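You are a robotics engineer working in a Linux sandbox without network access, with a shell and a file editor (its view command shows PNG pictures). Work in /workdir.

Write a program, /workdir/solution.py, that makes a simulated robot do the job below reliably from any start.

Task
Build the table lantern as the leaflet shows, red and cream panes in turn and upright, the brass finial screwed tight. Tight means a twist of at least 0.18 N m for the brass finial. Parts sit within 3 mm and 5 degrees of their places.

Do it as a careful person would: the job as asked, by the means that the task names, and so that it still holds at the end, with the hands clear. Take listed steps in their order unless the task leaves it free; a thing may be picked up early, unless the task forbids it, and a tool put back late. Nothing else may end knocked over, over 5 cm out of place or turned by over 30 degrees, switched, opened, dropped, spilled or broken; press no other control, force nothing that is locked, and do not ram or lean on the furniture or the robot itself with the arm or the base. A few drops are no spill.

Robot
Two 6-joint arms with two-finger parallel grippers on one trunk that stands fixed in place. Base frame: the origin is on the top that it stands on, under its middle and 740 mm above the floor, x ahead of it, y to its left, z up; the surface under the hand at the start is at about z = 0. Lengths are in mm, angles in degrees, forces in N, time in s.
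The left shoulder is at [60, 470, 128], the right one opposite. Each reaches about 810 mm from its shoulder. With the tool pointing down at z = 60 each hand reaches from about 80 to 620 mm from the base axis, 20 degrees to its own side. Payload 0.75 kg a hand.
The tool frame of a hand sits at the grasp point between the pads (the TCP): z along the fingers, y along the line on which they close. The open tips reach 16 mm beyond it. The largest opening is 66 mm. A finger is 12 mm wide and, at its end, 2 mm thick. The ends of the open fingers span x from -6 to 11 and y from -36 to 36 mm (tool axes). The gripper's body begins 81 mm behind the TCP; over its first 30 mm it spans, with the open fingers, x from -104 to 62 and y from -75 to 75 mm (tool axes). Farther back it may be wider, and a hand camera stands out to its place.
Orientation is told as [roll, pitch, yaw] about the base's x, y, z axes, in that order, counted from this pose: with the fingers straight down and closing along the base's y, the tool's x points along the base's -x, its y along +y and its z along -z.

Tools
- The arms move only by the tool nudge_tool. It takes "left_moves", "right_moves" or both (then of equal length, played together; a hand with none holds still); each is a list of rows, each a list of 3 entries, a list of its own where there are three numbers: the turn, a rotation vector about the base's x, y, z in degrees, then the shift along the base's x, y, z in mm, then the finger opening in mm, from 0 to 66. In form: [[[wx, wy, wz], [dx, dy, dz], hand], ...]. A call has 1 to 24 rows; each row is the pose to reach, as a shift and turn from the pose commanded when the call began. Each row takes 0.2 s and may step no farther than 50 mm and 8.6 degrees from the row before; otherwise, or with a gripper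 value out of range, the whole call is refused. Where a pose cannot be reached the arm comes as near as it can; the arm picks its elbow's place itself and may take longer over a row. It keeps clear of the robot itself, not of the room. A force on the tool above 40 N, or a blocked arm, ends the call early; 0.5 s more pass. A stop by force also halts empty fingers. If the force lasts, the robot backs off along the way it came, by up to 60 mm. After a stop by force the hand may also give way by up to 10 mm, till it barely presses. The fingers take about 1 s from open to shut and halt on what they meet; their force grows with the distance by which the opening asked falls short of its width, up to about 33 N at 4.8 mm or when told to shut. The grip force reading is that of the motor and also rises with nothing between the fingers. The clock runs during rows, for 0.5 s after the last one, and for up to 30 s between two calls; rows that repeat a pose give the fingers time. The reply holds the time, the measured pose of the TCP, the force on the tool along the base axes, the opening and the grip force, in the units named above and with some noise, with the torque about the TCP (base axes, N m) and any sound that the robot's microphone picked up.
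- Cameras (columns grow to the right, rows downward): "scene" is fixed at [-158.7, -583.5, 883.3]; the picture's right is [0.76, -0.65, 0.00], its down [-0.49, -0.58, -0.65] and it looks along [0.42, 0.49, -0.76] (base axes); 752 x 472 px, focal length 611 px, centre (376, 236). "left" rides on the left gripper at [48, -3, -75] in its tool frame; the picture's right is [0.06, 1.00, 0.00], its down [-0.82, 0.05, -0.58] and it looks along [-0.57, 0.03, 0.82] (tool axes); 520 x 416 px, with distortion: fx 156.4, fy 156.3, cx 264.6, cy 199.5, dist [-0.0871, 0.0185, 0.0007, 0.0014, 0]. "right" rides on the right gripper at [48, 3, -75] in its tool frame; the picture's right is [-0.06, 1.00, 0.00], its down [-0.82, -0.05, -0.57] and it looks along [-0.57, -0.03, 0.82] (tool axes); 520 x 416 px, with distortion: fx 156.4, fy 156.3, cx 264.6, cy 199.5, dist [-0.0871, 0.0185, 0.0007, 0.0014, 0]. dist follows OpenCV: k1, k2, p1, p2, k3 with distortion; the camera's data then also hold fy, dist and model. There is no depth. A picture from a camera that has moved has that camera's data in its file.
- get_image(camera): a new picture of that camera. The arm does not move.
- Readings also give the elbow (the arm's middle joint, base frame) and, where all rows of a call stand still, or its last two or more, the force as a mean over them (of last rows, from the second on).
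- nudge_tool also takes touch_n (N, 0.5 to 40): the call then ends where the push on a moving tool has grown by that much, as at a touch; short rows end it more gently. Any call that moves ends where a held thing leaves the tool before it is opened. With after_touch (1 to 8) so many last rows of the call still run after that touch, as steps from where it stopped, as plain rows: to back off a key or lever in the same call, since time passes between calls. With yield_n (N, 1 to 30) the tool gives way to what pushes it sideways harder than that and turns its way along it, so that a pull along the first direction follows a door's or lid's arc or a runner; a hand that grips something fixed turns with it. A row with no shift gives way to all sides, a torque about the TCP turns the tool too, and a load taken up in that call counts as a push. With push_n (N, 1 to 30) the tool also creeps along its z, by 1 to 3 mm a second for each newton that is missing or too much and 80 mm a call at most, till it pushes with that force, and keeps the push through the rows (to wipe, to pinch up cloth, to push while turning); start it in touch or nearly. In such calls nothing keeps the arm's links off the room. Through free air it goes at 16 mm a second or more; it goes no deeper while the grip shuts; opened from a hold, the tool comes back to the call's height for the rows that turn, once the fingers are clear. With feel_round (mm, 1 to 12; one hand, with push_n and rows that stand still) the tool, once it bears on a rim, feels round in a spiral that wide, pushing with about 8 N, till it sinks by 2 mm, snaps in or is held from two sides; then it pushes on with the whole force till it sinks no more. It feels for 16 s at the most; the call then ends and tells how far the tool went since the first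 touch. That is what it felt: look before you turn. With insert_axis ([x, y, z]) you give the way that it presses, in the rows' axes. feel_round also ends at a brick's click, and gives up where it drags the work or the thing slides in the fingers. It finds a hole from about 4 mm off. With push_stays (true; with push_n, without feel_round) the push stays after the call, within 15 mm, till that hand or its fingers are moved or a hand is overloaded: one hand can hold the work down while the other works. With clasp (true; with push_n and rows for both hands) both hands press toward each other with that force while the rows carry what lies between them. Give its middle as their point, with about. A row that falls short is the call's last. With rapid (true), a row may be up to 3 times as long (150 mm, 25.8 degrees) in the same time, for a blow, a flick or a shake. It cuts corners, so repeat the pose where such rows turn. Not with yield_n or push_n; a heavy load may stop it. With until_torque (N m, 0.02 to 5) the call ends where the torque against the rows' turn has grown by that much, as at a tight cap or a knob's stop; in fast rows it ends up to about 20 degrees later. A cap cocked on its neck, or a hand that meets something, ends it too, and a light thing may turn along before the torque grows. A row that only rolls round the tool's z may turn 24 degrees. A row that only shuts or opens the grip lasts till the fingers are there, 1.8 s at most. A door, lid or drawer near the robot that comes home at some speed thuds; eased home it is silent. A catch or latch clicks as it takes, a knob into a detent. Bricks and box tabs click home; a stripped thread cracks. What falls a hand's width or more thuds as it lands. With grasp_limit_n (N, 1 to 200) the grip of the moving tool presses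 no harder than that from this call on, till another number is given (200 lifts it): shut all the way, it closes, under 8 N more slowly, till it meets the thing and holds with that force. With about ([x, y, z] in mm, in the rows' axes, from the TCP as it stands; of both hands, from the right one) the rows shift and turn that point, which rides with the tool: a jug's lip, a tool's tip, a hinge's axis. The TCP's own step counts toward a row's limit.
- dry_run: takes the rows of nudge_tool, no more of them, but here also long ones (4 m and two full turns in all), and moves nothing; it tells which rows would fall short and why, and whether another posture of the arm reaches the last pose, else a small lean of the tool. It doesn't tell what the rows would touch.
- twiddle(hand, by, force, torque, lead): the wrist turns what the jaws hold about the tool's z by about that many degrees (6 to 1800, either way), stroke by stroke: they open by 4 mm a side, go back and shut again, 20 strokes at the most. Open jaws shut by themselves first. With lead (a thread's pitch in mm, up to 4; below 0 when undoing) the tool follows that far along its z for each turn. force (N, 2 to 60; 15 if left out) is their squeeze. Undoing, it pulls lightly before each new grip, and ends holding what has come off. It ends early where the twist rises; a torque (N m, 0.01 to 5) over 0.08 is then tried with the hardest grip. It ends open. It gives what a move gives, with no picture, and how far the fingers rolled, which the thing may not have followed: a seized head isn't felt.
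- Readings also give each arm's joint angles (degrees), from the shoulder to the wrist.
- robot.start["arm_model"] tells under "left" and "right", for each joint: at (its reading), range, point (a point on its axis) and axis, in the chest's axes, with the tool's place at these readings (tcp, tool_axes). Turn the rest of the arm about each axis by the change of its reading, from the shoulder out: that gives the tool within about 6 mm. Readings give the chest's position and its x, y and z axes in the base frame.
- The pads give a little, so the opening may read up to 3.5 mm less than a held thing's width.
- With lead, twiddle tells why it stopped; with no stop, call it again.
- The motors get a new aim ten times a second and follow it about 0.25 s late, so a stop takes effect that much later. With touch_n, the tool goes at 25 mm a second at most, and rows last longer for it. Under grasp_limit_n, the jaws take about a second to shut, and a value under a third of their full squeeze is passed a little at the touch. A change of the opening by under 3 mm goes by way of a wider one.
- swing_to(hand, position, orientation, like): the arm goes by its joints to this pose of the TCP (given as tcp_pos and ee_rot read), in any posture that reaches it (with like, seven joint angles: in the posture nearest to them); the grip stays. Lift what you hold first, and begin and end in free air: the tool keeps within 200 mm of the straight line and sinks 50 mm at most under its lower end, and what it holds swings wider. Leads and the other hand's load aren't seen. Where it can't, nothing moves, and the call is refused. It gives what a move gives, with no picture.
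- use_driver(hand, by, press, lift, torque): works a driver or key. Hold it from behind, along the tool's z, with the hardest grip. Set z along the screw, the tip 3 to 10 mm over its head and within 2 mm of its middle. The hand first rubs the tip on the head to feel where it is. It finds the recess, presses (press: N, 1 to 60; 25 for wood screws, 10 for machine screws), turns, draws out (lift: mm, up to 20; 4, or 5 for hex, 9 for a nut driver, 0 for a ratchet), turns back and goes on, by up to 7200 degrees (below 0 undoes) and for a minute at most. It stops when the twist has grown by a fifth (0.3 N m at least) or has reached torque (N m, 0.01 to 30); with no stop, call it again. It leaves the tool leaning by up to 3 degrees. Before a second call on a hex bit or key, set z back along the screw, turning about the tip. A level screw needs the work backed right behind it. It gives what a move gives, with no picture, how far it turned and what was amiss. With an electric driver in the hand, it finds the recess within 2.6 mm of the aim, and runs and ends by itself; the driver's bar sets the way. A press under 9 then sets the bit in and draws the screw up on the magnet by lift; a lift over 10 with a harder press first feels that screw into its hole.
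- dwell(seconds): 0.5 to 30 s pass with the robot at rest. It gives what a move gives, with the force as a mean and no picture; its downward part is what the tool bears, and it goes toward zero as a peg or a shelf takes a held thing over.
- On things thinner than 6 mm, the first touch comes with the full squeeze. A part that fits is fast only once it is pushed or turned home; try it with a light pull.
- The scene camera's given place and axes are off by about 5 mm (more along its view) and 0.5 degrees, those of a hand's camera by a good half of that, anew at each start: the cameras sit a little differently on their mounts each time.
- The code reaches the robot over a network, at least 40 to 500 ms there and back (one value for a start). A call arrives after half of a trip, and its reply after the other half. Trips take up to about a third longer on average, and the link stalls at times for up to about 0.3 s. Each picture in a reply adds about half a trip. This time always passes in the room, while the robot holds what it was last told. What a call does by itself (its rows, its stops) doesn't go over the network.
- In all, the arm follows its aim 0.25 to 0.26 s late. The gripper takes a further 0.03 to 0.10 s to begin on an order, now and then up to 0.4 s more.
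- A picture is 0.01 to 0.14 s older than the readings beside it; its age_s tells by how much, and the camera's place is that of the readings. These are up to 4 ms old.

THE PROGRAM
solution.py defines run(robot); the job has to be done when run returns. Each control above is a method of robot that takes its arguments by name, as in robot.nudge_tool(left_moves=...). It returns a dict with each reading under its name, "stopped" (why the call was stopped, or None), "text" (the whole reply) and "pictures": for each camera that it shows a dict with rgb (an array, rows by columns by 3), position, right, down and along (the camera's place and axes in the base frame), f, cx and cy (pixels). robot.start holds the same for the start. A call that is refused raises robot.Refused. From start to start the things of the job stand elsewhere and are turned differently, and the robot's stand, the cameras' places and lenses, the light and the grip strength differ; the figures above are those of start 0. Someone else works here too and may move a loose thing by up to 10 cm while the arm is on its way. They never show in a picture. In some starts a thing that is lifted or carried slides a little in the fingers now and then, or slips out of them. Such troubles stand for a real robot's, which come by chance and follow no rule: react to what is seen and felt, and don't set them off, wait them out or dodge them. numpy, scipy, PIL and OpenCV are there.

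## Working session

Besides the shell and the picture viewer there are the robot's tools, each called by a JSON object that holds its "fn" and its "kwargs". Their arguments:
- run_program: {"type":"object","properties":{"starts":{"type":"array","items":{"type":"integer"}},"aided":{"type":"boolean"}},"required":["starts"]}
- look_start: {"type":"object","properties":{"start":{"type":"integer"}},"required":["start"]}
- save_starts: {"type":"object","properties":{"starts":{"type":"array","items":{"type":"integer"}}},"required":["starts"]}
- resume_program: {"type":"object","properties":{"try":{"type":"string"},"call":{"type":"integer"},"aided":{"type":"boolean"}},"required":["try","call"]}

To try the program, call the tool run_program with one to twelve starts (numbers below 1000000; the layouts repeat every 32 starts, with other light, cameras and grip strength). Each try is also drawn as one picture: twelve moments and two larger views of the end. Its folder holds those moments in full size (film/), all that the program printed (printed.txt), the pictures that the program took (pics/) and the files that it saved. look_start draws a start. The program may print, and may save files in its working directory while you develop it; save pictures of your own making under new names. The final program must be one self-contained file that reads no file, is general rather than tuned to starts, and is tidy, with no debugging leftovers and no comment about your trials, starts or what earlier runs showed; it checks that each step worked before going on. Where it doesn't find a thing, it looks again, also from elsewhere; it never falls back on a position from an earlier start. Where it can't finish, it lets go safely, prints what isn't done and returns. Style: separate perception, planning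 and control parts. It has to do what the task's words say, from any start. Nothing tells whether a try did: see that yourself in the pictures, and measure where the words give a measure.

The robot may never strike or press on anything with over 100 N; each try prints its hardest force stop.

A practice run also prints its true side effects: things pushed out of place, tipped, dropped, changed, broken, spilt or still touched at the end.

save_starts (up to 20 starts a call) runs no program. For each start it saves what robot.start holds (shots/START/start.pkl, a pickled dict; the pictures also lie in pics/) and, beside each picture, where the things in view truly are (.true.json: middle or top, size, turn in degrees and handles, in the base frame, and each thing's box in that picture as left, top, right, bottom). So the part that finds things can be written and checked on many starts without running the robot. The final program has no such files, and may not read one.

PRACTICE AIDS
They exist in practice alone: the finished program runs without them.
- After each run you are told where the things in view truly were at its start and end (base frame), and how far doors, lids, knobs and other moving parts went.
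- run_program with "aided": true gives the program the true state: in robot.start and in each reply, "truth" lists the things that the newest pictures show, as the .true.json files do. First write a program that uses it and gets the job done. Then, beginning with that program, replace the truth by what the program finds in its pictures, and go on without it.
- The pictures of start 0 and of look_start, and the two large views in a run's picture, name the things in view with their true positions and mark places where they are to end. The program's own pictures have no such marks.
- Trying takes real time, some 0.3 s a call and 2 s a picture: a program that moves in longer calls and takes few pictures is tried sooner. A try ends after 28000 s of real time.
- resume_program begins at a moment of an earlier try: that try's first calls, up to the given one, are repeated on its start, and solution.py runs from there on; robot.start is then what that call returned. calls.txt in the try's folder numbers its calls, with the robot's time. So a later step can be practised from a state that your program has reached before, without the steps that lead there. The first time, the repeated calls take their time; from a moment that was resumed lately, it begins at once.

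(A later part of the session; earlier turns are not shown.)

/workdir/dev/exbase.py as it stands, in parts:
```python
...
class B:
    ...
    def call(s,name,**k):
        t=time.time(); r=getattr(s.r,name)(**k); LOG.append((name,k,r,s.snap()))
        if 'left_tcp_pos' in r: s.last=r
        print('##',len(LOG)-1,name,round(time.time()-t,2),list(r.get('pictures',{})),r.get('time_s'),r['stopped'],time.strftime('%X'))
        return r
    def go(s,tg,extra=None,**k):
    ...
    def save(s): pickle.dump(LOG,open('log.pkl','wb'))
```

{"fn": "run_program", "kwargs": {"starts": [0,1,2,3]}}

```text
start 0: the program ran to its end; ended at 110 s after 89 calls; force stops 0; side effects: none; picture: runs/005_start0/film.png
truly, at the start (base frame, mm): battery candle middle [169.0, 194.0, 28.0], turned 91.0 degrees; amber shade middle [385.0, -36.0, 33.0], turned 94.0 degrees; lantern post middle [78.0, 360.0, 63.0], turned 94.0 degrees; red pane middle [49.0, -209.0, 58.0], turned -62.0 degrees; lantern post middle [81.0, 315.0, 63.0], turned 94.0 degrees; cream pane middle [81.0, -270.0, 58.0], turned -62.0 degrees; lantern post middle [84.0, 270.0, 63.0], turned 94.0 degrees; red pane middle [95.0, -184.0, 58.0], turned -62.0 degrees; lantern post middle [128.0, 363.0, 63.0], turned 94.0 degrees; cream pane middle [127.0, -246.0, 58.0], turned -62.0 degrees; lantern post middle [131.0, 318.0, 63.0], turned 94.0 degrees; red pane middle [141.0, -160.0, 58.0], turned -62.0 degrees; lantern post middle [134.0, 274.0, 63.0], turned 94.0 degrees; cream pane middle [173.0, -222.0, 58.0], turned -62.0 degrees; crown frame middle [342.0, 363.0, 29.0], turned -133.0 degrees; green roof middle [432.0, -192.0, 21.0], turned -92.0 degrees
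truly, at the end (base frame, mm): battery candle middle [169.0, 194.0, 28.0], turned 91.0 degrees; amber shade middle [385.0, -36.0, 33.0], turned 94.0 degrees; lantern post middle [78.0, 360.0, 63.0], turned 94.0 degrees; red pane middle [49.0, -209.0, 58.0], turned -62.0 degrees; lantern post middle [81.0, 315.0, 63.0], turned 94.0 degrees; cream pane middle [81.0, -270.0, 58.0], turned -62.0 degrees; lantern post middle [84.0, 270.0, 63.0], turned 94.0 degrees; red pane middle [95.0, -184.0, 58.0], turned -62.0 degrees; lantern post middle [128.0, 363.0, 63.0], turned 94.0 degrees; cream pane middle [127.0, -246.0, 58.0], turned -62.0 degrees; lantern post middle [131.0, 318.0, 63.0], turned 94.0 degrees; red pane middle [141.0, -160.0, 58.0], turned -62.0 degrees; lantern post middle [134.0, 274.0, 63.0], turned 94.0 degrees; cream pane middle [173.0, -222.0, 58.0], turned -62.0 degrees; crown frame middle [342.0, 363.0, 29.0], turned -133.0 degrees; green roof middle [432.0, -192.0, 21.0], turned -92.0 degrees
04
left [321.1 129.  189.5] [ 0.8 -0.7 -2.1] err [-5.1  2.  -4.2] [0.9, -0.3, -2.6] [-4.8, 5.6, -2.7] 66.0 0.1
right [ 321.1 -171.   189.5] [ 0.8 -0.7 -2.1] err [-5.3  0.9 -2.1] [0.0, -0.6, -1.9] [-5.2, -5.7, -4.7] 66.0 0.0
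## 80 nudge_tool 0.64 [] 88.9 None 21:25:05
left [330.3 160.7 197.1] [ 0.   0.6 -0.1] err [ -0.1  -1.3 -10.7] [1.0, 1.2, -0.2] [5.5, -5.9, 1.4] 66.0 0.1
right [ 330.3 -139.3  197.1] [ 0.   0.6 -0.1] err [-1.8 -2.  -3.1] [-0.9, 0.5, -0.1] [-5.1, -6.2, -3.5] 66.0 0.0
## 81 dwell 1.07 [] 90.7 None 21:25:06
## 82 nudge_tool 0.64 [] 91.9 None 21:25:07
left [295.2 159.5 196.3] [1.3 0.  1.1] err [ 2.5 -2.  -7.9] [2.4, 1.0, 0.9] [5.6, -6.3, 2.1] 66.0 0.2
right [ 295.2 -140.5  196.3] [1.3 0.  1.1] err [  1.5   1.  -11.3] [-0.7, 0.8, 1.4] [5.3, 7.0, 2.8] 66.0 0.1
## 83 nudge_tool 0.6 [] 93.0 None 21:25:07
left [302.2 147.6 191.4] [2.8 5.7 1.6] err [-1.5  2.5  0.2] [3.3, 5.4, 1.6] [-4.7, 5.7, -3.7] 66.0 0.2
right [ 302.2 -152.4  191.4] [2.8 5.7 1.6] err [ 1.1  2.3 -7.2] [1.9, 5.6, 2.1] [4.6, 4.3, 1.6] 66.0 0.1
## 84 nudge_tool 1.84 [] 95.8 None 21:25:09
left [307.1 150.5 197.7] [0 0 0] err [-0.2 -1.  -9.4] [1.3, 1.3, -0.1] [1.9, -2.8, -1.5] 66.0 0.1
right [ 307.1 -149.5  197.7] [0 0 0] err [ 0.9  0.3 -7. ] [-1.3, 0.6, 0.3] [0.8, 1.2, 0.3] 66.0 0.1
## 85 nudge_tool 1.78 [] 98.6 None 21:25:11
left [296.  163.7 200.7] [0 0 0] err [-0.6  0.3 -9.4] [1.4, 1.3, -0.1] [-0.3, -0.4, -3.1] 66.0 0.0
right [ 296.  -136.3  200.7] [0 0 0] err [ 0.9 -0.1 -7.4] [-1.4, 0.6, 0.3] [-0.9, -1.3, -1.9] 66.0 0.0
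## 86 nudge_tool 1.49 [] 101.5 None 21:25:12
left [306.4 160.6 188.8] [0 0 0] err [-0.9  1.2  0.1] [0.2, 0.3, -0.1] [-1.3, 2.0, -0.4] 66.0 0.2
right [ 306.4 -139.4  188.8] [0 0 0] err [ 0.9 -0.8 -7.9] [-1.4, 0.6, 0.3] [2.2, 4.2, 2.7] 66.0 0.0
## 87 nudge_tool 1.58 [] 104.3 None 21:25:14
left [301.8 153.3 194.2] [0 0 0] err [0.2 1.8 0.7] [0.2, 0.2, -0.1] [-2.0, 2.4, -1.5] 66.0 0.1
right [ 301.8 -146.7  194.2] [0 0 0] err [  1.4   0.1 -12.9] [-2.0, 1.0, 0.2] [4.3, 6.1, 1.2] 66.0 0.2
## 88 nudge_tool 1.51 [] 107.1 None 21:25:16
left [292.7 152.5 202.5] [0 0 0] err [-0.4  0.4 -6.9] [1.1, 0.9, -0.1] [-2.4, 3.1, -3.9] 66.0 0.0
right [ 292.7 -147.5  202.5] [0 0 0] err [  0.2   0.7 -11.5] [-2.0, 1.0, 0.3] [0.5, 2.0, -2.1] 66.0 0.2
## 89 nudge_tool 1.73 [] 110.0 None 21:25:17
left [293.7 155.6 199.7] [0 0 0] err [ 1.8 -0.3 -5.7] [1.0, 0.8, -0.1] [1.0, -1.0, -0.8] 66.0 0.1
right [ 293.7 -144.4  199.7] [0 0 0] err [ 0.9  0.2 -5.8] [-1.3, 0.5, 0.3] [0.8, -0.3, 0.8] 66.0 0.0

start 1: the program ran to its end; ended at 86 s after 89 calls; force stops 0; side effects: none; picture: runs/005_start1/film.png
truly, at the start (base frame, mm): battery candle middle [454.0, 95.0, 28.0], turned -85.0 degrees; amber shade middle [330.0, -23.0, 33.0], turned 74.0 degrees; lantern post middle [172.0, 368.0, 63.0], turned 62.0 degrees; red pane middle [225.0, -142.0, 58.0], turned -101.0 degrees; lantern post middle [151.0, 328.0, 63.0], turned 62.0 degrees; cream pane middle [211.0, -210.0, 58.0], turned -101.0 degrees; lantern post middle [130.0, 289.0, 63.0], turned 62.0 degrees; red pane middle [276.0, -152.0, 58.0], turned -101.0 degrees; lantern post middle [217.0, 345.0, 63.0], turned 62.0 degrees; cream pane middle [262.0, -220.0, 58.0], turned -101.0 degrees; lantern post middle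 [195.0, 305.0, 63.0], turned 62.0 degrees; red pane middle [327.0, -162.0, 58.0], turned -101.0 degrees; lantern post middle [174.0, 265.0, 63.0], turned 62.0 degrees; cream pane middle [313.0, -231.0, 58.0], turned -101.0 degrees; crown frame middle [451.0, 479.0, 29.0], turned 55.0 degrees; green roof middle [489.0, -88.0, 21.0], turned -89.0 degrees
truly, at the end (base frame, mm): battery candle middle [454.0, 95.0, 28.0], turned -85.0 degrees; amber shade middle [330.0, -23.0, 33.0], turned 74.0 degrees; lantern post middle [172.0, 368.0, 63.0], turned 62.0 degrees; red pane middle [225.0, -142.0, 58.0], turned -101.0 degrees; lantern post middle [151.0, 328.0, 63.0], turned 62.0 degrees; cream pane middle [211.0, -210.0, 58.0], turned -101.0 degrees; lantern post middle [130.0, 289.0, 63.0], turned 62.0 degrees; red pane middle [276.0, -152.0, 58.0], turned -101.0 degrees; lantern post middle [217.0, 345.0, 63.0], turned 62.0 degrees; cream pane middle [262.0, -220.0, 58.0], turned -101.0 degrees; lantern post middle [195.0, 305.0, 63.0], turned 62.0 degrees; red pane middle [327.0, -162.0, 58.0], turned -101.0 degrees; lantern post middle [174.0, 265.0, 63.0], turned 62.0 degrees; cream pane middle [313.0, -231.0, 58.0], turned -101.0 degrees; crown frame middle [451.0, 479.0, 29.0], turned 55.0 degrees; green roof middle [489.0, -88.0, 21.0], turned -89.0 degrees
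ne 21:24:51
left [305.9 126.5 197.5] [-2.   1.1 -3.2] err [-3.2  3.7 -1.6] [-1.8, 1.2, -3.2] [-4.3, 6.1, -2.7] 65.9 0.0
right [ 305.9 -173.5  197.5] [-2.   1.1 -3.2] err [ 0.5  2.5 -5.5] [-3.4, 1.7, -3.0] [4.6, 7.6, 1.4] 65.9 0.1
## 80 nudge_tool 0.71 [] 66.7 None 21:24:51
left [282.  167.1 222.6] [2.1 2.9 0.9] err [ 1.2 -3.5 -8.5] [2.9, 3.6, 0.7] [4.7, -7.2, 1.8] 65.9 0.0
right [ 282.  -132.9  222.6] [2.1 2.9 0.9] err [-0.7 -2.5  1.1] [1.8, 2.7, 0.7] [-3.6, -5.2, -3.7] 65.9 0.1
## 81 dwell 1.45 [] 68.3 None 21:24:53
## 82 nudge_tool 0.91 [] 69.3 None 21:24:54
left [306.6 146.6 205.3] [ 0.9 -1.2  3.9] err [-3.7  4.1 -0.7] [1.4, -0.7, 3.7] [-4.5, 6.3, -2.3] 65.9 0.0
right [ 306.6 -153.4  205.3] [ 0.9 -1.2  3.9] err [-0.9  3.7 -3.4] [0.1, -0.3, 4.0] [3.4, 5.6, 2.4] 65.9 0.0
## 83 nudge_tool 0.66 [] 70.0 None 21:24:54
left [302.1 156.9 210.6] [-3.3  2.2  0.4] err [  0.6  -2.9 -10.8] [-1.8, 3.0, 0.5] [6.1, -6.7, 2.7] 65.9 0.0
right [ 302.1 -143.1  210.6] [-3.3  2.2  0.4] err [ 0.1 -2.4  2. ] [-3.3, 2.2, 0.5] [-3.4, -5.8, -3.6] 65.9 0.1
## 84 nudge_tool 1.54 [] 72.6 None 21:24:56
left [296.8 158.3 191.6] [0 0 0] err [ -0.5  -0.1 -11.3] [1.4, 1.0, 0.1] [1.2, -0.4, -2.3] 65.9 0.1
right [ 296.8 -141.7  191.6] [0 0 0] err [-0.8  0.3 -8.2] [-1.4, 0.9, 0.1] [3.2, 4.2, 0.1] 65.9 0.0
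## 85 nudge_tool 1.73 [] 75.2 None 21:24:58
left [300.6 145.2 196.5] [0 0 0] err [-1.1  0.7 -0.4] [0.2, 0.1, 0.0] [-0.5, 1.2, 1.2] 65.9 0.1
right [ 300.6 -154.8  196.5] [0 0 0] err [-0.4 -1.  -7.6] [-1.4, 1.0, 0.1] [3.0, 4.0, -0.4] 65.9 0.0
## 86 nudge_tool 1.63 [] 77.8 None 21:24:59
left [311.6 152.7 200.2] [0 0 0] err [-1.2  0.4 -2.4] [0.4, 0.3, 0.0] [0.2, 0.8, 0.4] 65.9 0.1
right [ 311.6 -147.3  200.2] [0 0 0] err [-0.7 -1.2 -1.9] [-0.7, 0.4, 0.1] [0.0, 0.5, -0.1] 65.9 0.0
## 87 nudge_tool 1.87 [] 80.4 None 21:25:01
left [298.1 168.9 205.5] [0 0 0] err [ -0.4  -1.6 -11.5] [1.5, 1.1, 0.0] [4.7, -4.9, 0.4] 65.9 0.0
right [ 298.1 -131.1  205.5] [0 0 0] err [-0.2 -0.9 -4.2] [-0.9, 0.5, 0.1] [0.8, 1.3, -0.1] 65.9 0.0
## 88 nudge_tool 1.73 [] 83.0 None 21:25:03
left [301.6 144.3 211.7] [0 0 0] err [-1.4  0.9 -0.6] [0.2, 0.1, 0.0] [-1.7, 1.9, -0.8] 65.9 0.1
right [ 301.6 -155.7  211.7] [0 0 0] err [-0.2 -0.3 -7.8] [-1.3, 0.9, 0.1] [0.1, 1.0, -1.8] 65.9 0.1
## 89 nudge_tool 1.61 [] 85.5 None 21:25:05
left [304.5 151.  209.5] [0 0 0] err [-0.7  0.4 -6.2] [0.8, 0.5, 0.0] [-0.4, 0.8, -1.4] 65.9 0.0
right [ 304.5 -149.   209.5] [0 0 0] err [-0.3 -0.4 -2.6] [-0.7, 0.4, 0.1] [0.5, 0.8, 1.3] 65.9 0.1

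start 2: the program ran to its end; ended at 114 s after 89 calls; force stops 0; side effects: none; picture: runs/005_start2/film.png
truly, at the start (base frame, mm): battery candle middle [224.0, 326.0, 28.0], turned -5.0 degrees; amber shade middle [134.0, 97.0, 33.0], turned -86.0 degrees; lantern post middle [307.0, 452.0, 63.0], turned 89.0 degrees; red pane middle [211.0, -159.0, 58.0], turned -60.0 degrees; lantern post middle [306.0, 407.0, 63.0], turned 89.0 degrees; cream pane middle [245.0, -220.0, 58.0], turned -60.0 degrees; lantern post middle [306.0, 362.0, 63.0], turned 89.0 degrees; red pane middle [256.0, -133.0, 58.0], turned -60.0 degrees; lantern post middle [357.0, 452.0, 63.0], turned 89.0 degrees; cream pane middle [290.0, -194.0, 58.0], turned -60.0 degrees; lantern post middle [356.0, 407.0, 63.0], turned 89.0 degrees; red pane middle [301.0, -107.0, 58.0], turned -60.0 degrees; lantern post middle [356.0, 362.0, 63.0], turned 89.0 degrees; cream pane middle [336.0, -168.0, 58.0], turned -60.0 degrees; crown frame middle [513.0, 451.0, 29.0], turned 5.0 degrees; green roof middle [475.0, -40.0, 21.0], turned -90.0 degrees
truly, at the end (base frame, mm): battery candle middle [224.0, 326.0, 28.0], turned -5.0 degrees; amber shade middle [134.0, 97.0, 33.0], turned -86.0 degrees; lantern post middle [307.0, 452.0, 63.0], turned 89.0 degrees; red pane middle [211.0, -159.0, 58.0], turned -60.0 degrees; lantern post middle [306.0, 407.0, 63.0], turned 89.0 degrees; cream pane middle [245.0, -220.0, 58.0], turned -60.0 degrees; lantern post middle [306.0, 362.0, 63.0], turned 89.0 degrees; red pane middle [256.0, -133.0, 58.0], turned -60.0 degrees; lantern post middle [357.0, 452.0, 63.0], turned 89.0 degrees; cream pane middle [290.0, -194.0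, 58.0], turned -60.0 degrees; lantern post middle [356.0, 407.0, 63.0], turned 89.0 degrees; red pane middle [301.0, -107.0, 58.0], turned -60.0 degrees; lantern post middle [356.0, 362.0, 63.0], turned 89.0 degrees; cream pane middle [336.0, -168.0, 58.0], turned -60.0 degrees; crown frame middle [513.0, 451.0, 29.0], turned 5.0 degrees; green roof middle [475.0, -40.0, 21.0], turned -90.0 degrees
25:04
left [318.4 165.9 193. ] [-2.1  2.4  0.3] err [-3.6  1.  -3.5] [-1.4, 1.9, 0.2] [-4.2, 5.7, -2.8] 65.9 0.1
right [ 318.4 -134.1  193. ] [-2.1  2.4  0.3] err [-3.2 -2.6  4.7] [-2.2, 2.0, 0.4] [-5.7, -6.9, -2.7] 65.9 0.0
## 80 nudge_tool 0.81 [] 92.5 None 21:25:04
left [309.6 145.4 206.5] [-0.2  0.2  1.6] err [-2.6  2.1 -3.6] [0.0, 0.4, 1.7] [-4.7, 5.6, -2.7] 65.9 0.1
right [ 309.6 -154.6  206.5] [-0.2  0.2  1.6] err [ 0.1  1.5 -5.2] [-1.4, 1.2, 1.4] [5.6, 7.6, 2.1] 65.9 0.0
## 81 dwell 1.16 [] 94.3 None 21:25:06
## 82 nudge_tool 0.73 [] 95.4 None 21:25:06
left [298.6 133.7 231.3] [-1.9  1.6  3.2] err [-1.3  3.2 -3.7] [-1.0, 1.4, 3.2] [-4.1, 7.0, -2.5] 65.9 0.1
right [ 298.6 -166.3  231.3] [-1.9  1.6  3.2] err [  1.4   0.4 -10.7] [-3.2, 2.7, 2.8] [-0.3, 0.3, -4.4] 65.9 0.0
## 83 nudge_tool 0.91 [] 96.7 None 21:25:07
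left [285.1 173.  197.9] [ 2.2 -1.8 -1. ] err [ 0.5 -1.9 -9.8] [3.6, -0.6, -0.6] [4.5, -6.0, 1.2] 65.9 0.2
right [ 285.1 -127.   197.9] [ 2.2 -1.8 -1. ] err [-1.  -1.6  2. ] [1.9, -1.2, -0.9] [4.2, 3.8, 1.9] 65.9 0.1
## 84 nudge_tool 1.82 [] 99.5 None 21:25:09
left [296.3 157.9 196.9] [0 0 0] err [-1.5  0.9 -2.2] [0.4, 0.1, 0.1] [-1.6, 2.7, -0.1] 65.9 0.0
right [ 296.3 -142.1  196.9] [0 0 0] err [-1.5 -1.5  1.1] [-0.4, 0.2, 0.1] [0.1, -1.7, -0.4] 65.9 0.0
## 85 nudge_tool 1.98 [] 102.4 None 21:25:11
left [295.  147.9 204. ] [0 0 0] err [-0.9  0.9 -2.5] [0.5, 0.2, 0.1] [-0.6, 1.1, 0.2] 65.9 0.1
right [ 295.  -152.1  204. ] [0 0 0] err [ 0.2 -0.4 -5.1] [-1.2, 0.8, 0.1] [3.9, 5.0, 1.2] 65.9 0.0
## 86 nudge_tool 1.6 [] 105.3 None 21:25:13
left [303.4 157.9 206.7] [0 0 0] err [-1.   0.9 -7.8] [1.1, 0.7, 0.1] [-0.1, 0.5, -1.0] 65.9 0.0
right [ 303.4 -142.1  206.7] [0 0 0] err [-1.  -1.3 -0.2] [-0.5, 0.3, 0.1] [1.7, 0.3, 0.2] 65.9 0.0
## 87 nudge_tool 1.69 [] 108.1 None 21:25:14
left [311.2 155.5 203.3] [0 0 0] err [-1.5  0.8 -3.4] [0.5, 0.2, 0.0] [-1.1, 1.5, -0.1] 65.9 0.1
right [ 311.2 -144.5  203.3] [0 0 0] err [-1.5 -1.   0.1] [-0.5, 0.3, 0.1] [0.9, 0.7, 0.1] 65.9 0.1
## 88 nudge_tool 1.7 [] 111.0 None 21:25:16
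left [311.1 147.1 202.3] [0 0 0] err [-1.5  1.3 -3. ] [0.5, 0.1, 0.0] [-2.0, 1.5, -0.1] 65.9 0.1
right [ 311.1 -152.9  202.3] [0 0 0] err [-0.4  0.1 -5.2] [-1.1, 0.7, 0.1] [3.1, 3.5, 1.0] 65.9 0.0
## 89 nudge_tool 1.71 [] 113.9 None 21:25:18
left [304.2 143.7 198.1] [0 0 0] err [-1.8  0.4 -4.8] [0.7, 0.2, 0.0] [-0.5, -0.4, 0.4] 65.9 0.1
right [ 304.2 -156.3  198.1] [0 0 0] err [-0.4 -0.4 -5.2] [-1.1, 0.8, 0.1] [2.7, 2.5, -1.0] 65.9 0.1

start 3: the program ran to its end; ended at 100 s after 89 calls; force stops 0; side effects: none; picture: runs/005_start3/film.png
truly, at the start (base frame, mm): battery candle middle [486.0, 48.0, 28.0], turned -15.0 degrees; amber shade middle [491.0, -38.0, 33.0], turned 126.0 degrees; lantern post middle [181.0, 356.0, 63.0], turned 68.0 degrees; red pane middle [156.0, -151.0, 58.0], turned -92.0 degrees; lantern post middle [164.0, 314.0, 63.0], turned 68.0 degrees; cream pane middle [153.0, -221.0, 58.0], turned -92.0 degrees; lantern post middle [146.0, 273.0, 63.0], turned 68.0 degrees; red pane middle [208.0, -153.0, 58.0], turned -92.0 degrees; lantern post middle [227.0, 337.0, 63.0], turned 68.0 degrees; cream pane middle [205.0, -223.0, 58.0], turned -92.0 degrees; lantern post middle [210.0, 295.0, 63.0], turned 68.0 degrees; red pane middle [260.0, -155.0, 58.0], turned -92.0 degrees; lantern post middle [193.0, 254.0, 63.0], turned 68.0 degrees; cream pane middle [257.0, -225.0, 58.0], turned -92.0 degrees; crown frame middle [476.0, 269.0, 29.0], turned -98.0 degrees; green roof middle [437.0, -209.0, 21.0], turned -100.0 degrees
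truly, at the end (base frame, mm): battery candle middle [486.0, 48.0, 28.0], turned -15.0 degrees; amber shade middle [491.0, -38.0, 33.0], turned 126.0 degrees; lantern post middle [181.0, 356.0, 63.0], turned 68.0 degrees; red pane middle [156.0, -151.0, 58.0], turned -92.0 degrees; lantern post middle [164.0, 314.0, 63.0], turned 68.0 degrees; cream pane middle [153.0, -221.0, 58.0], turned -92.0 degrees; lantern post middle [146.0, 273.0, 63.0], turned 68.0 degrees; red pane middle [208.0, -153.0, 58.0], turned -92.0 degrees; lantern post middle [227.0, 337.0, 63.0], turned 68.0 degrees; cream pane middle [205.0, -223.0, 58.0], turned -92.0 degrees; lantern post middle [210.0, 295.0, 63.0], turned 68.0 degrees; red pane middle [260.0, -155.0, 58.0], turned -92.0 degrees; lantern post middle [193.0, 254.0, 63.0], turned 68.0 degrees; cream pane middle [257.0, -225.0, 58.0], turned -92.0 degrees; crown frame middle [476.0, 269.0, 29.0], turned -98.0 degrees; green roof middle [437.0, -209.0, 21.0], turned -100.0 degrees
1:24:57
left [326.5 147.5 198.4] [-0.4 -2.3  0.3] err [-1.1 -0.2  4.2] [-0.3, -2.5, 0.6] [1.2, -2.4, 3.5] 65.5 0.2
right [ 326.5 -152.5  198.4] [-0.4 -2.3  0.3] err [-2.8 -1.8 -0.7] [-0.3, -1.9, 0.4] [-4.8, -5.2, -2.7] 66.0 0.1
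## 80 nudge_tool 0.51 [] 79.8 None 21:24:58
left [298.1 151.  207.3] [-1.3 -1.3  1. ] err [ 3.8 -2.7 -8.1] [0.0, -0.9, 0.7] [5.5, -6.9, 2.0] 65.5 0.1
right [ 298.1 -149.   207.3] [-1.3 -1.3  1. ] err [  3.4   1.  -10. ] [-2.3, -0.6, 1.1] [4.5, 6.3, 2.0] 66.0 0.1
## 81 dwell 0.85 [] 81.5 None 21:24:59
## 82 nudge_tool 0.58 [] 82.5 None 21:24:59
left [293.1 162.5 185.4] [-3.5  2.   1. ] err [ 0.8 -2.7 -6.3] [-2.1, 2.5, 1.1] [5.8, -7.8, 2.0] 65.5 0.0
right [ 293.1 -137.5  185.4] [-3.5  2.   1. ] err [-0.7 -4.  -0.1] [-3.5, 2.0, 1.2] [-4.9, -7.1, -3.7] 66.0 0.0
## 83 nudge_tool 0.88 [] 83.7 None 21:25:00
left [314.5 126.3 195.8] [-1.8  0.1  3.5] err [-1.6  2.4 -1. ] [-1.5, 0.5, 3.6] [-4.9, 7.6, -3.9] 65.5 0.2
right [ 314.5 -173.7  195.8] [-1.8  0.1  3.5] err [ -0.8   1.9 -10.2] [-2.9, 1.4, 3.4] [5.6, 7.6, 2.6] 66.0 0.0
## 84 nudge_tool 1.81 [] 86.4 None 21:25:02
left [294.8 148.7 210.8] [0 0 0] err [ 1.1 -1.7 -8.9] [1.4, 1.1, 0.0] [3.7, -4.9, 0.8] 65.5 0.0
right [ 294.8 -151.3  210.8] [0 0 0] err [ 0.8  0.4 -9.2] [-1.1, 0.7, 0.3] [3.0, 3.1, 0.0] 66.0 0.0
## 85 nudge_tool 1.55 [] 89.2 None 21:25:04
left [305.7 144.9 195.9] [0 0 0] err [-0.4  0.3  0.8] [0.3, 0.3, 0.0] [0.3, -1.2, 1.2] 65.5 0.0
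right [ 305.7 -155.1  195.9] [0 0 0] err [-0.1 -0.8 -4.1] [-0.5, 0.3, 0.3] [1.0, 2.2, 0.5] 66.0 0.0
## 86 nudge_tool 1.9 [] 91.9 None 21:25:06
left [300.3 171.  190. ] [0 0 0] err [ 0.  -0.5 -7.9] [1.3, 1.2, 0.0] [2.8, -2.7, -0.6] 65.5 0.1
right [ 300.3 -129.   190. ] [0 0 0] err [ 0.  -0.9 -3.6] [-0.4, 0.2, 0.3] [-1.2, -2.7, -0.8] 66.0 0.1
## 87 nudge_tool 1.47 [] 94.6 None 21:25:07
left [293.2 150.  207.4] [0 0 0] err [-0.9  1.1  1.1] [0.3, 0.3, 0.0] [-0.9, 2.5, -1.2] 65.5 0.0
right [ 293.2 -150.   207.4] [0 0 0] err [ 0.4  0.4 -9.6] [-1.2, 0.8, 0.3] [1.4, 1.7, -1.1] 66.0 0.0
## 88 nudge_tool 2.19 [] 97.4 None 21:25:09
left [305.8 147.2 208.4] [0 0 0] err [-0.6  0.5  0.6] [0.3, 0.3, 0.0] [0.6, 0.0, 0.3] 65.5 0.1
right [ 305.8 -152.8  208.4] [0 0 0] err [ 0.3 -1.  -3.3] [-0.5, 0.3, 0.3] [1.5, 0.8, 0.6] 66.0 0.0
## 89 nudge_tool 1.77 [] 100.2 None 21:25:11
left [299.5 140.  204.4] [0 0 0] err [-0.1  0.5  0.8] [0.3, 0.3, 0.0] [0.7, -0.9, 2.3] 65.5 0.0
right [ 299.5 -160.   204.4] [0 0 0] err [ 0.7  0.1 -9.1] [-1.1, 0.8, 0.3] [3.6, 5.1, 0.1] 66.0 0.0
```

```bash
cd /workdir; ls runs; for d in runs/00[5-9]*; do grep '##' $d/printed.txt | sed -n '1p;$p'; done
```

```text
003_start1
004_start0
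005_start0
005_start1
005_start2
005_start3
## 1 nudge_tool 3.01 [] 2.7 None 21:24:05
## 89 nudge_tool 1.73 [] 110.0 None 21:25:17
## 1 nudge_tool 0.99 [] 1.0 None 21:23:59
## 89 nudge_tool 1.61 [] 85.5 None 21:25:05
## 1 nudge_tool 2.19 [] 2.0 None 21:24:00
## 89 nudge_tool 1.71 [] 113.9 None 21:25:18
## 1 nudge_tool 1.41 [] 1.3 None 21:24:00
## 89 nudge_tool 1.77 [] 100.2 None 21:25:11
```

```bash
cd /workdir; cat > dev/kin.py <<'E'
import numpy as np,pickle
from scipy.spatial.transform import Rotation as Rot
R0=np.diag([-1.,1,-1])
def Rof(e): return Rot.from_euler('xyz',e,degrees=True).as_matrix()@R0
IDX=[0,1,3,4,5,6]
class Kin:
    def __init__(s,start,h):
        m=start['arm_model'][h]; c=np.array(start['chest position'])
        s.at=np.array(m['at'])[IDX]; s.pt=np.array(m['point'])[IDX]+c; s.ax=np.array(m['axis'])[IDX]; s.ax/=np.linalg.norm(s.ax,axis=1)[:,None]
        s.p=np.array(m['tcp'])+c; s.R=Rot.from_matrix(np.array(m['tool_axes']).T).as_matrix()
    def fk(s,q):
        R=np.eye(3);t=np.zeros(3);A=[];P=[]
        for i in range(6):
            A.append(R@s.ax[i]);P.append(R@s.pt[i]+t)
            r=Rot.from_rotvec(s.ax[i]*(q[i]-s.at[i]),degrees=True).as_matrix()
            t=t+R@(s.pt[i]-r@s.pt[i]);R=R@r
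        p=R@s.p+t
        J=np.array([np.r_[a,np.cross(a,p-o)*np.pi/180] for a,o in zip(A,P)]).T
        return p,R@s.R,J
    def ik(s,p,R,q):
        q=np.array(q,float)
        for _ in range(20):
            a,b,J=s.fk(q); e=np.r_[Rot.from_matrix(R@b.T).as_rotvec(degrees=True),p-a]
            q+=np.linalg.solve(J,e)
            if abs(e).max()<1e-4:break
        return q
E
python3 - <<'E'
import sys;sys.path.insert(0,'dev')
from kin import *
np.set_printoptions(precision=2,suppress=True,linewidth=200,sign=' ',floatmode='fixed')
L=pickle.load(open('runs/005_start1/log.pkl','rb'))
h='left';k=Kin(L[0][2],h)
print(k.fk(k.at)[:2],Rof(L[0][2][h+'_ee_rot']))
for n,a,r,c in L:
    if n=='get_image':continue
    q0=np.array(r[h+'_joint angles'])[IDX]
    q=k.ik(np.array(r[h+'_tcp_pos']),Rof(r[h+'_ee_rot']),q0); qc=k.ik(*c[h],q0)
    J=k.fk(q)[2]; tau=J[:3].T@np.array(r[h+'_ft_torque'])+J[3:].T@np.array(r[h+'_ft_force'])*180/np.pi/1000
    print(n[:2],(c[h][0]-[300,150,200]).round(0).astype(int),(np.array(r[h+'_tcp_pos'])-[300,150,200]).round(1).tolist(),q-qc,tau,r[h+'_width'])
E
```

```text
(array([ 302.00,  185.20,  247.30]), array([[-1.00,  0.00, -0.01],
       [ 0.00,  1.00,  0.01],
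       [ 0.01,  0.01, -1.00]])) [[-1.00  0.00 -0.01]
 [ 0.00  1.00  0.01]
 [ 0.01  0.01 -1.00]]
st [  2  35  50] [2.1, 35.3, 47.3] [-0.02  0.34  0.15  0.04  0.07 -0.12] [-0.23 -0.27 -0.10 -0.11  0.09 -0.00] 65.9
nu [ 0  0  0] [-0.3, 2.6, 4.3] [-0.18 -0.58 -0.05 -0.02  0.49 -0.28] [-0.21 -0.87 -0.85 -0.08  0.00  0.02] 65.9
nu [ 0  0  0] [-0.4, 2.3, 3.1] [-0.14 -0.53  0.11 -0.02  0.28 -0.24] [-0.19 -1.01 -0.97 -0.09 -0.03 -0.03] 65.9
dw [ 0  0  0] [-0.5, 2.4, 2.8] [-0.11 -0.50  0.13 -0.08  0.31 -0.21] [-0.03 -1.06 -0.78 -0.01  0.12 -0.00] 65.9
nu [ 0  0  0] [-0.7, 1.8, 2.3] [-0.07 -0.48  0.20 -0.02  0.14 -0.26] [-0.18 -0.82 -0.86 -0.10 -0.07 -0.02] 44.9
dw [ 0  0  0] [-0.8, 1.9, 2.0] [-0.06 -0.50  0.29 -0.02  0.08 -0.26] [-0.31 -1.16 -0.84 -0.15  0.15 -0.03] 44.9
nu [ 0  0  0] [-0.8, 1.9, 1.9] [-0.03 -0.45  0.24 -0.08  0.15 -0.23] [ 0.00 -0.80 -0.21  0.02  0.37 -0.01] 25.1
dw [ 0  0  0] [-0.8, 1.9, 1.7] [-0.07 -0.41  0.22 -0.00  0.19 -0.27] [ 0.03 -0.57 -0.34  0.05  0.16  0.01] 25.1
nu [ 0  0  0] [-0.8, 1.9, 1.4] [-0.07 -0.40  0.27 -0.00  0.13 -0.27] [-0.25 -0.34  0.05 -0.12  0.34 -0.01] 8.0
dw [ 0  0  0] [-0.7, 1.9, 1.3] [-0.05 -0.34  0.20 -0.06  0.22 -0.25] [-0.03 -0.49  0.32  0.04  0.52  0.03] 8.0
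nu [ 0  0  0] [-0.8, 1.9, 1.1] [-0.04 -0.35  0.25 -0.06  0.18 -0.24] [-0.02 -0.24  0.19  0.02  0.25  0.01] 0.0
dw [ 0  0  0] [-0.8, 1.9, 1.0] [-0.04 -0.35  0.27 -0.06  0.16 -0.24] [-0.20 -0.05  0.63 -0.09  0.47  0.00] 0.0
nu [ 0  0  0] [-0.8, 1.9, 0.8] [-0.04 -0.34  0.30 -0.06  0.12 -0.24] [ 0.30 -0.05  0.57  0.14  0.41 -0.03] 65.9
dw [ 0  0  0] [-0.8, 2.2, 0.5] [-0.07 -0.39  0.42 -0.06  0.05 -0.26] [ 0.13 -0.47  0.34  0.10  0.48 -0.01] 65.9
nu [ 2  0  0] [-0.7, 2.1, 0.1] [ 0.15 -0.49  0.64 -0.04  0.07 -0.05] [-0.03  0.03  1.26  0.05  0.91 -0.00] 65.9
nu [ 4  0  0] [1.0, 1.7, -0.8] [ 0.21 -0.36  0.64 -0.02  0.08  0.11] [ 0.34  0.71  2.81  0.20  1.55  0.02] 65.9
nu [ 6  0  0] [3.0, 1.6, -0.6] [ 0.21 -0.35  0.59 -0.02  0.12  0.11] [ 0.31  0.92  2.61  0.17  1.29  0.03] 65.9
nu [ 8  0  0] [4.9, 1.3, -1.3] [ 0.25 -0.31  0.67 -0.02  0.00  0.15] [ 0.18  0.63  2.57  0.18  1.44  0.06] 65.9
nu [ 10   0   0] [7.7, 1.7, -1.1] [ 0.12 -0.28  0.59 -0.03  0.05  0.02] [ 0.19  0.47  2.56  0.12  1.52 -0.00] 65.9
nu [ 8  0  0] [7.8, 1.7, -1.0] [-0.11 -0.03  0.23 -0.03  0.16 -0.21] [-0.05  0.06  1.19 -0.05  0.76  0.01] 65.9
nu [ 6  0  0] [7.1, 1.0, -0.9] [-0.20  0.23 -0.14 -0.03  0.27 -0.50] [ 0.06 -0.34 -0.27  0.06 -0.06 -0.00] 65.9
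nu [ 4  0  0] [4.7, 0.2, -2.1] [-0.06  0.47 -0.23 -0.07  0.34 -0.36] [ 0.38 -1.02 -2.00  0.19 -0.87 -0.00] 65.9
nu [ 2  0  0] [2.9, 0.3, -3.7] [-0.07  0.65 -0.16 -0.11  0.31 -0.37] [-0.08 -0.75 -1.79 -0.04 -0.77  0.02] 65.9
nu [ 0  0  0] [0.9, 0.2, -5.8] [-0.09  0.88 -0.06 -0.07  0.26 -0.39] [-0.17 -0.34 -1.42 -0.10 -0.73 -0.03] 65.9
nu [-2  0  0] [-0.7, 0.2, -7.2] [-0.12  1.09 -0.08 -0.10  0.28 -0.32] [ 0.02 -0.42 -2.15  0.00 -1.24  0.01] 65.9
nu [-4  0  0] [-2.9, 0.1, -9.3] [-0.11  1.31  0.04 -0.06  0.23 -0.31] [-0.24 -0.35 -2.16 -0.10 -1.23 -0.01] 65.9
nu [-6  0  0] [-5.0, 0.1, -11.4] [-0.08  1.48  0.22 -0.09  0.10 -0.29] [ 0.10 -0.07 -2.42  0.05 -1.58 -0.02] 65.9
nu [ 0  2  0] [-1.7, 2.4, -11.5] [ 0.21  1.12  0.72 -0.10 -0.04  0.11] [ 0.21  0.20 -0.74  0.15 -0.56  0.05] 65.9
nu [ 0  4  0] [-0.7, 3.1, -11.2] [ 0.21  1.43  0.25 -0.11  0.12  0.11] [ 0.50  0.39 -1.39  0.26 -1.22  0.01] 65.9
nu [ 0  6  0] [0.4, 4.4, -10.7] [ 0.12  1.61 -0.08 -0.06  0.19  0.01] [ 0.10 -0.38 -2.54  0.12 -1.63  0.02] 65.9
nu [ 0  8  0] [0.2, 6.3, -10.9] [ 0.15  1.70 -0.15 -0.04  0.31  0.04] [ 0.15 -0.50 -2.66  0.07 -1.56 -0.01] 65.9
nu [  0  10   0] [0.1, 8.5, -11.3] [ 0.15  1.66 -0.02 -0.05  0.21  0.04] [ 0.01  0.05 -2.73  0.02 -1.87  0.03] 65.9
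nu [ 0  8  0] [0.3, 8.7, -11.2] [-0.07  1.35  0.38 -0.05  0.13 -0.18] [ 0.30  0.55 -0.49  0.15 -0.73 -0.01] 65.9
nu [ 0  6  0] [0.3, 8.6, -11.0] [-0.20  1.01  0.78 -0.13  0.01 -0.30] [-0.22  0.73  0.51 -0.09  0.01  0.02] 65.9
nu [ 0  4  0] [-0.1, 6.3, -8.9] [-0.17  0.68  0.81 -0.04 -0.13 -0.47] [-0.22  1.15  1.74 -0.11  0.52  0.00] 65.9
nu [ 0  2  0] [-1.0, 4.0, -6.8] [-0.02  0.39  0.78 -0.07 -0.10 -0.32] [ 0.15  1.17  1.99  0.03  0.69 -0.03] 65.9
nu [ 0  0  0] [-0.8, 2.8, -4.5] [-0.10  0.07  0.77 -0.11 -0.04 -0.39] [-0.21  0.55  2.07 -0.09  1.10 -0.01] 65.9
nu [ 0 -2  0] [-1.2, 1.3, -3.0] [-0.11 -0.22  0.88 -0.06 -0.07 -0.41] [-0.45  0.71  2.08 -0.22  1.07  0.01] 65.9
nu [ 0 -4  0] [-1.9, -1.2, -2.0] [-0.01 -0.39  0.91 -0.02 -0.16 -0.21] [-0.12  0.76  2.48 -0.09  1.30 -0.02] 65.9
nu [ 0 -6  0] [-1.6, -2.8, -1.8] [-0.04 -0.46  0.97 -0.10 -0.21 -0.23] [-0.45  1.02  2.83 -0.23  1.40 -0.02] 65.9
nu [ 0  0  2] [-0.7, -1.3, -1.6] [ 0.22  0.55 -0.05 -0.06  0.08  0.12] [ 0.03 -0.04 -0.87  0.04 -0.75 -0.00] 65.9
nu [ 0  0  4] [-0.9, 0.2, -1.6] [ 0.13  0.56  0.33 -0.08  0.05  0.03] [ 0.00  0.42  0.55  0.02  0.08 -0.00] 65.9
nu [ 0  0  6] [-1.3, 0.7, -1.4] [ 0.12  0.54  0.69 -0.06 -0.16  0.02] [-0.27  0.71  1.04 -0.10  0.25  0.02] 65.9
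nu [ 0  0  8] [-1.6, 1.5, -1.1] [ 0.10  0.64  0.90 -0.08 -0.10 -0.01] [ 0.18  0.99  1.56  0.05  0.49  0.00] 65.9
nu [  0   0  10] [-1.4, 1.2, 1.6] [ 0.11  0.60  0.82 -0.10 -0.11  0.00] [ 0.19  1.31  2.02  0.10  0.61 -0.01] 65.9
nu [ 0  0  8] [-1.3, 1.2, 1.8] [ 0.10  0.60  0.40 -0.10  0.31 -0.01] [ 0.02  0.51  0.33  0.04  0.06  0.02] 65.9
nu [ 0  0  6] [-0.3, -0.1, 1.8] [ 0.09  0.56  0.05 -0.10  0.18 -0.01] [ 0.06 -0.47 -1.52  0.07 -0.74 -0.01] 65.9
nu [ 0  0  4] [0.0, -0.8, 0.7] [ 0.13  0.61 -0.18 -0.12  0.23  0.03] [ 0.00 -0.73 -1.38 -0.04 -0.49 -0.02] 65.9
nu [ 0  0  2] [-0.3, 0.1, -1.7] [ 0.08  0.53 -0.00 -0.10  0.27 -0.02] [ 0.03 -0.79 -1.59 -0.01 -0.62 -0.02] 65.9
nu [ 0  0  0] [-0.2, -0.6, -2.6] [ 0.13  0.55 -0.23 -0.12  0.35  0.04] [ 0.20 -1.04 -1.80  0.09 -0.65 -0.03] 65.9
nu [ 0  0 -2] [-0.3, 0.2, -5.4] [ 0.07  0.52 -0.04 -0.10  0.32 -0.03] [-0.24 -0.42 -1.68 -0.11 -0.88 -0.00] 65.9
nu [ 0  0 -4] [-1.1, 0.5, -8.1] [ 0.13  0.40  0.26 -0.10  0.15  0.04] [-0.27 -0.68 -1.82 -0.15 -0.83 -0.04] 65.9
nu [ 0  0 -6] [-0.8, 0.1, -8.5] [ 0.14  0.38 -0.02 -0.12  0.31  0.05] [-0.01 -0.83 -1.79  0.01 -0.75  0.04] 65.9
dw [ 0  0 -6] [-1.0, 0.6, -9.8] [ 0.11  0.39  0.21 -0.10  0.20  0.02] [-0.07 -0.49 -0.75 -0.02 -0.20  0.01] 65.9
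nu [21 -3 11] [18.3, -1.6, 10.0] [ 0.05 -0.25  0.56  0.13  0.11  0.21] [-0.03  0.59  1.42  0.09  0.81 -0.04] 65.9
dw [21 -3 11] [18.5, -1.7, 10.0] [ 0.07 -0.26  0.56  0.06  0.05  0.24] [ 0.06  0.08  0.91  0.14  0.69 -0.01] 65.9
nu [-7 10 18] [-2.8, 7.4, 7.8] [-0.12  1.86 -0.41 -0.23 -0.10 -0.34] [ 0.02 -0.39 -2.60 -0.15 -1.84 -0.05] 65.9
nu [  5  18 -12] [5.4, 16.5, -19.8] [ 0.39  1.53 -0.57 -0.47  0.75  0.27] [ 0.08 -0.11 -2.20 -0.00 -1.40 -0.01] 65.9
nu [-10  -6  -6] [-10.2, -2.7, -15.7] [-0.50  0.91  0.74  0.47  0.35 -0.65] [-0.01  1.07  1.45  0.05  0.57  0.02] 65.9
dw [-10  -6  -6] [-10.0, -3.9, -14.4] [-0.29  0.88  0.52  0.20  0.28 -0.51] [-0.11  1.25  1.04 -0.01  0.20 -0.01] 65.9
nu [ 11  12   5] [9.9, 13.0, -11.9] [ 0.22  1.35  1.37 -0.30 -0.68  0.24] [-0.33  1.16  0.75 -0.21 -0.19  0.01] 65.9
nu [  1  18   7] [3.2, 17.9, -5.3] [-0.32  1.23  0.85  0.18 -0.85 -0.23] [-0.27  0.64 -1.31 -0.09 -1.42 -0.03] 65.9
nu [ 4 -2 -6] [1.5, 3.2, -7.7] [-0.34 -0.64  1.27  0.34  0.01 -0.30] [ 0.05  0.48  2.45  0.06  1.70  0.01] 65.9
dw [ 4 -2 -6] [1.8, 2.4, -8.2] [-0.31 -0.47  1.14  0.34 -0.03 -0.27] [-0.42  0.37  1.91 -0.22  1.32 -0.03] 65.9
nu [  5  14 -11] [4.6, 14.0, -23.0] [-0.04  1.30  0.57  0.21 -0.36 -0.35] [ 0.02  0.31 -1.58  0.06 -1.26 -0.01] 65.9
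nu [-10   9  25] [-9.7, 9.6, 9.1] [-0.06  1.54  1.10  0.03 -0.31 -0.23] [ 0.24  1.47  0.90  0.17 -0.29  0.01] 65.9
nu [-21  -8  -7] [-20.6, -7.2, -3.6] [ 0.22 -0.37 -0.11 -0.59  0.21  0.21] [ 0.10 -0.76 -0.81  0.02 -0.04 -0.00] 65.9
dw [-21  -8  -7] [-21.7, -7.8, -4.7] [ 0.20 -0.30  0.01 -0.19  0.14  0.26] [-0.30 -0.61 -0.32 -0.12  0.08  0.03] 65.9
nu [-9  5  8] [-9.1, 1.8, -2.5] [ 0.15  1.81 -0.36  0.27  0.51  0.15] [ 0.08 -0.36 -2.42  0.14 -1.46  0.02] 65.9
nu [  6 -23  -2] [2.7, -19.8, -4.1] [ 0.09 -0.82  1.46 -0.06 -0.44  0.06] [-0.02  0.50  2.31 -0.10  1.38 -0.00] 65.9
nu [-18  17  23] [-16.8, 13.6, 14.1] [ 0.11  1.42 -0.18  0.12 -0.18 -0.16] [ 0.22 -0.11 -2.44  0.18 -1.85 -0.06] 65.9
dw [-18  17  23] [-17.4, 14.7, 14.1] [ 0.15  1.29  0.00  0.00 -0.07 -0.13] [ 0.03  0.35 -2.06  0.14 -1.83 -0.00] 65.9
nu [ 7 -3  5] [2.9, 0.7, 4.6] [ 0.01 -0.61  0.95  0.13  0.33 -0.22] [-0.06  0.49  2.48  0.01  1.70 -0.03] 65.9
nu [  2   7  11] [2.7, 4.0, -0.2] [ 0.35  1.71 -0.21 -0.31  0.13  0.39] [-0.33 -0.29 -2.63 -0.09 -1.67  0.04] 65.9
nu [-3  8 -8] [-3.7, 8.2, -19.7] [ 0.10  1.33  0.43 -0.05 -0.04  0.19] [-0.27  0.96  0.43 -0.07 -0.22 -0.01] 65.9
nu [ 1 -5 -4] [-0.5, -4.1, -3.9] [ 0.08 -0.08  0.18 -0.04  0.12  0.08] [-0.15 -0.57 -0.08 -0.05  0.25  0.02] 65.9
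nu [ 12   3   0] [10.4, 3.1, -2.2] [ 0.11  0.16  0.25 -0.01  0.10  0.11] [-0.23 -0.02  0.16 -0.14  0.27 -0.03] 65.9
nu [-2 19  5] [-2.3, 17.3, -6.0] [ 0.22  1.59  0.15 -0.06  0.11  0.21] [-0.25  0.41 -1.52 -0.09 -1.22 -0.01] 65.9
nu [ 2 -6 12] [0.2, -4.8, 11.1] [ 0.10 -0.15  0.32 -0.04  0.05  0.10] [ 0.11  0.11  0.76  0.08  0.51 -0.01] 65.9
nu [ 5  1  9] [3.8, 1.4, 3.3] [ 0.09  0.53  0.47 -0.09 -0.06  0.09] [-0.08  0.47  0.58 -0.03  0.15  0.01] 65.9
```

```bash
cd /workdir; python3 - <<'E'
s=open('dev/exbase.py').read()
s=s.replace("LOG=[]","LOG=[]\n_F=open('out.txt','w')\nimport builtins\ndef print(*a): builtins.print(*a,file=_F,flush=True)")
open('dev/exbase.py','w').write(s)
E
cat dev/exbase.py > solution.py; cat >> solution.py <<'E'
import cv2
def findbase(p):
    X,Y=np.meshgrid(np.arange(100,560,2.),np.arange(-200,350,2.))
    P=np.dstack([X,Y,X*0+24])-p['position']
    z=P@p['along'];u=P@p['right']/z*p['f']+p['cx'];v=P@p['down']/z*p['f']+p['cy']
    im=cv2.remap(p['rgb'],u.astype('f4'),v.astype('f4'),1).astype(float)
    m=((im[...,0]>1.35*im[...,2])&(im[...,0]>1.35*im[...,1])).astype('f4')
    k=cv2.getStructuringElement(cv2.MORPH_ELLIPSE,(85,85)).astype('f4')
    s=cv2.filter2D(m,-1,k);i=np.unravel_index(s.argmax(),s.shape)
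    return np.array([X[i],Y[i],0])
def run(robot):
    b=B(robot); rng=np.random.default_rng(1)
    T={t['name']:np.array(t['centre'])*[1,1,0] for t in robot.start['truth']}
    park={'left':([330,450,250],[0,0,0],66),'right':([330,-450,250],[0,0,0],66)}
    def look(h,p,e,w=66): b.go({h:(p,e,w)}); b.call('get_image',camera=h)
    try:
        b.go(park)
        c=findbase(b.call('get_image',camera='scene')['pictures']['scene']); print('base',c)
        for h,sg,other in [('left',1,'crown frame'),('right',-1,'green roof')]:
            y0=-50*sg
            for d,e in [([0,0,300],[0,0,y0]),([0,0,170],[0,0,y0]),([0,0,125],[0,0,y0]),([0,0,125],[0,0,y0+70]),([0,0,125],[0,0,y0+140]),([0,0,125],[0,0,y0]),([0,0,125],[0,0,y0-70]),([0,0,125],[0,0,y0-140]),
                  ([60,0,135],[0,0,y0]),([0,60,135],[0,0,y0]),([-40,0,135],[0,0,y0]),([0,-60,135],[0,0,y0]),([0,0,125],[0,0,y0]),([0,0,125],[8,0,y0]),([0,0,125],[0,0,y0]),([0,0,125],[-8,0,y0]),([0,0,125],[0,0,y0]),([0,0,125],[0,8,y0]),([0,0,125],[0,0,y0]),([0,0,125],[0,-8,y0]),([0,0,125],[0,0,y0]),([0,0,70],[0,0,y0]),([0,0,200],[0,0,y0])]:
                look(h,c+d,e)
            o=T[other]
            look(h,o+[0,0,200],[0,0,0]); look(h,o+[0,0,130],[0,0,0]); look(h,o+[0,0,130],[0,0,-90*sg]); look(h,o+[0,0,250],[0,0,-90*sg])
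            look(h,[220,250*sg,300],[0,0,y0]);look(h,[100,230*sg,300],[0,0,-75*sg])
            b.go(park)
        b.go({'left':([330,110,280],[0,0,0],66),'right':([330,-110,280],[0,-40,90],66)}); b.call('get_image',camera='right')
        b.go({'left':([330,130,280],[0,0,90],66)}); b.call('get_image',camera='right')
        b.go({'left':([330,130,280],[0,0,90],15)}); b.call('get_image',camera='right')
        b.go({'left':([330,110,280],[0,0,0],15)}); b.call('get_image',camera='right'); b.call('get_image',camera='scene')
        b.go({'left':park['left']})
        look('right',[520,-100,230],[0,-50,0]);look('right',[520,80,230],[0,-50,0])
    finally: b.save()
E
```

```text
(no output)
```

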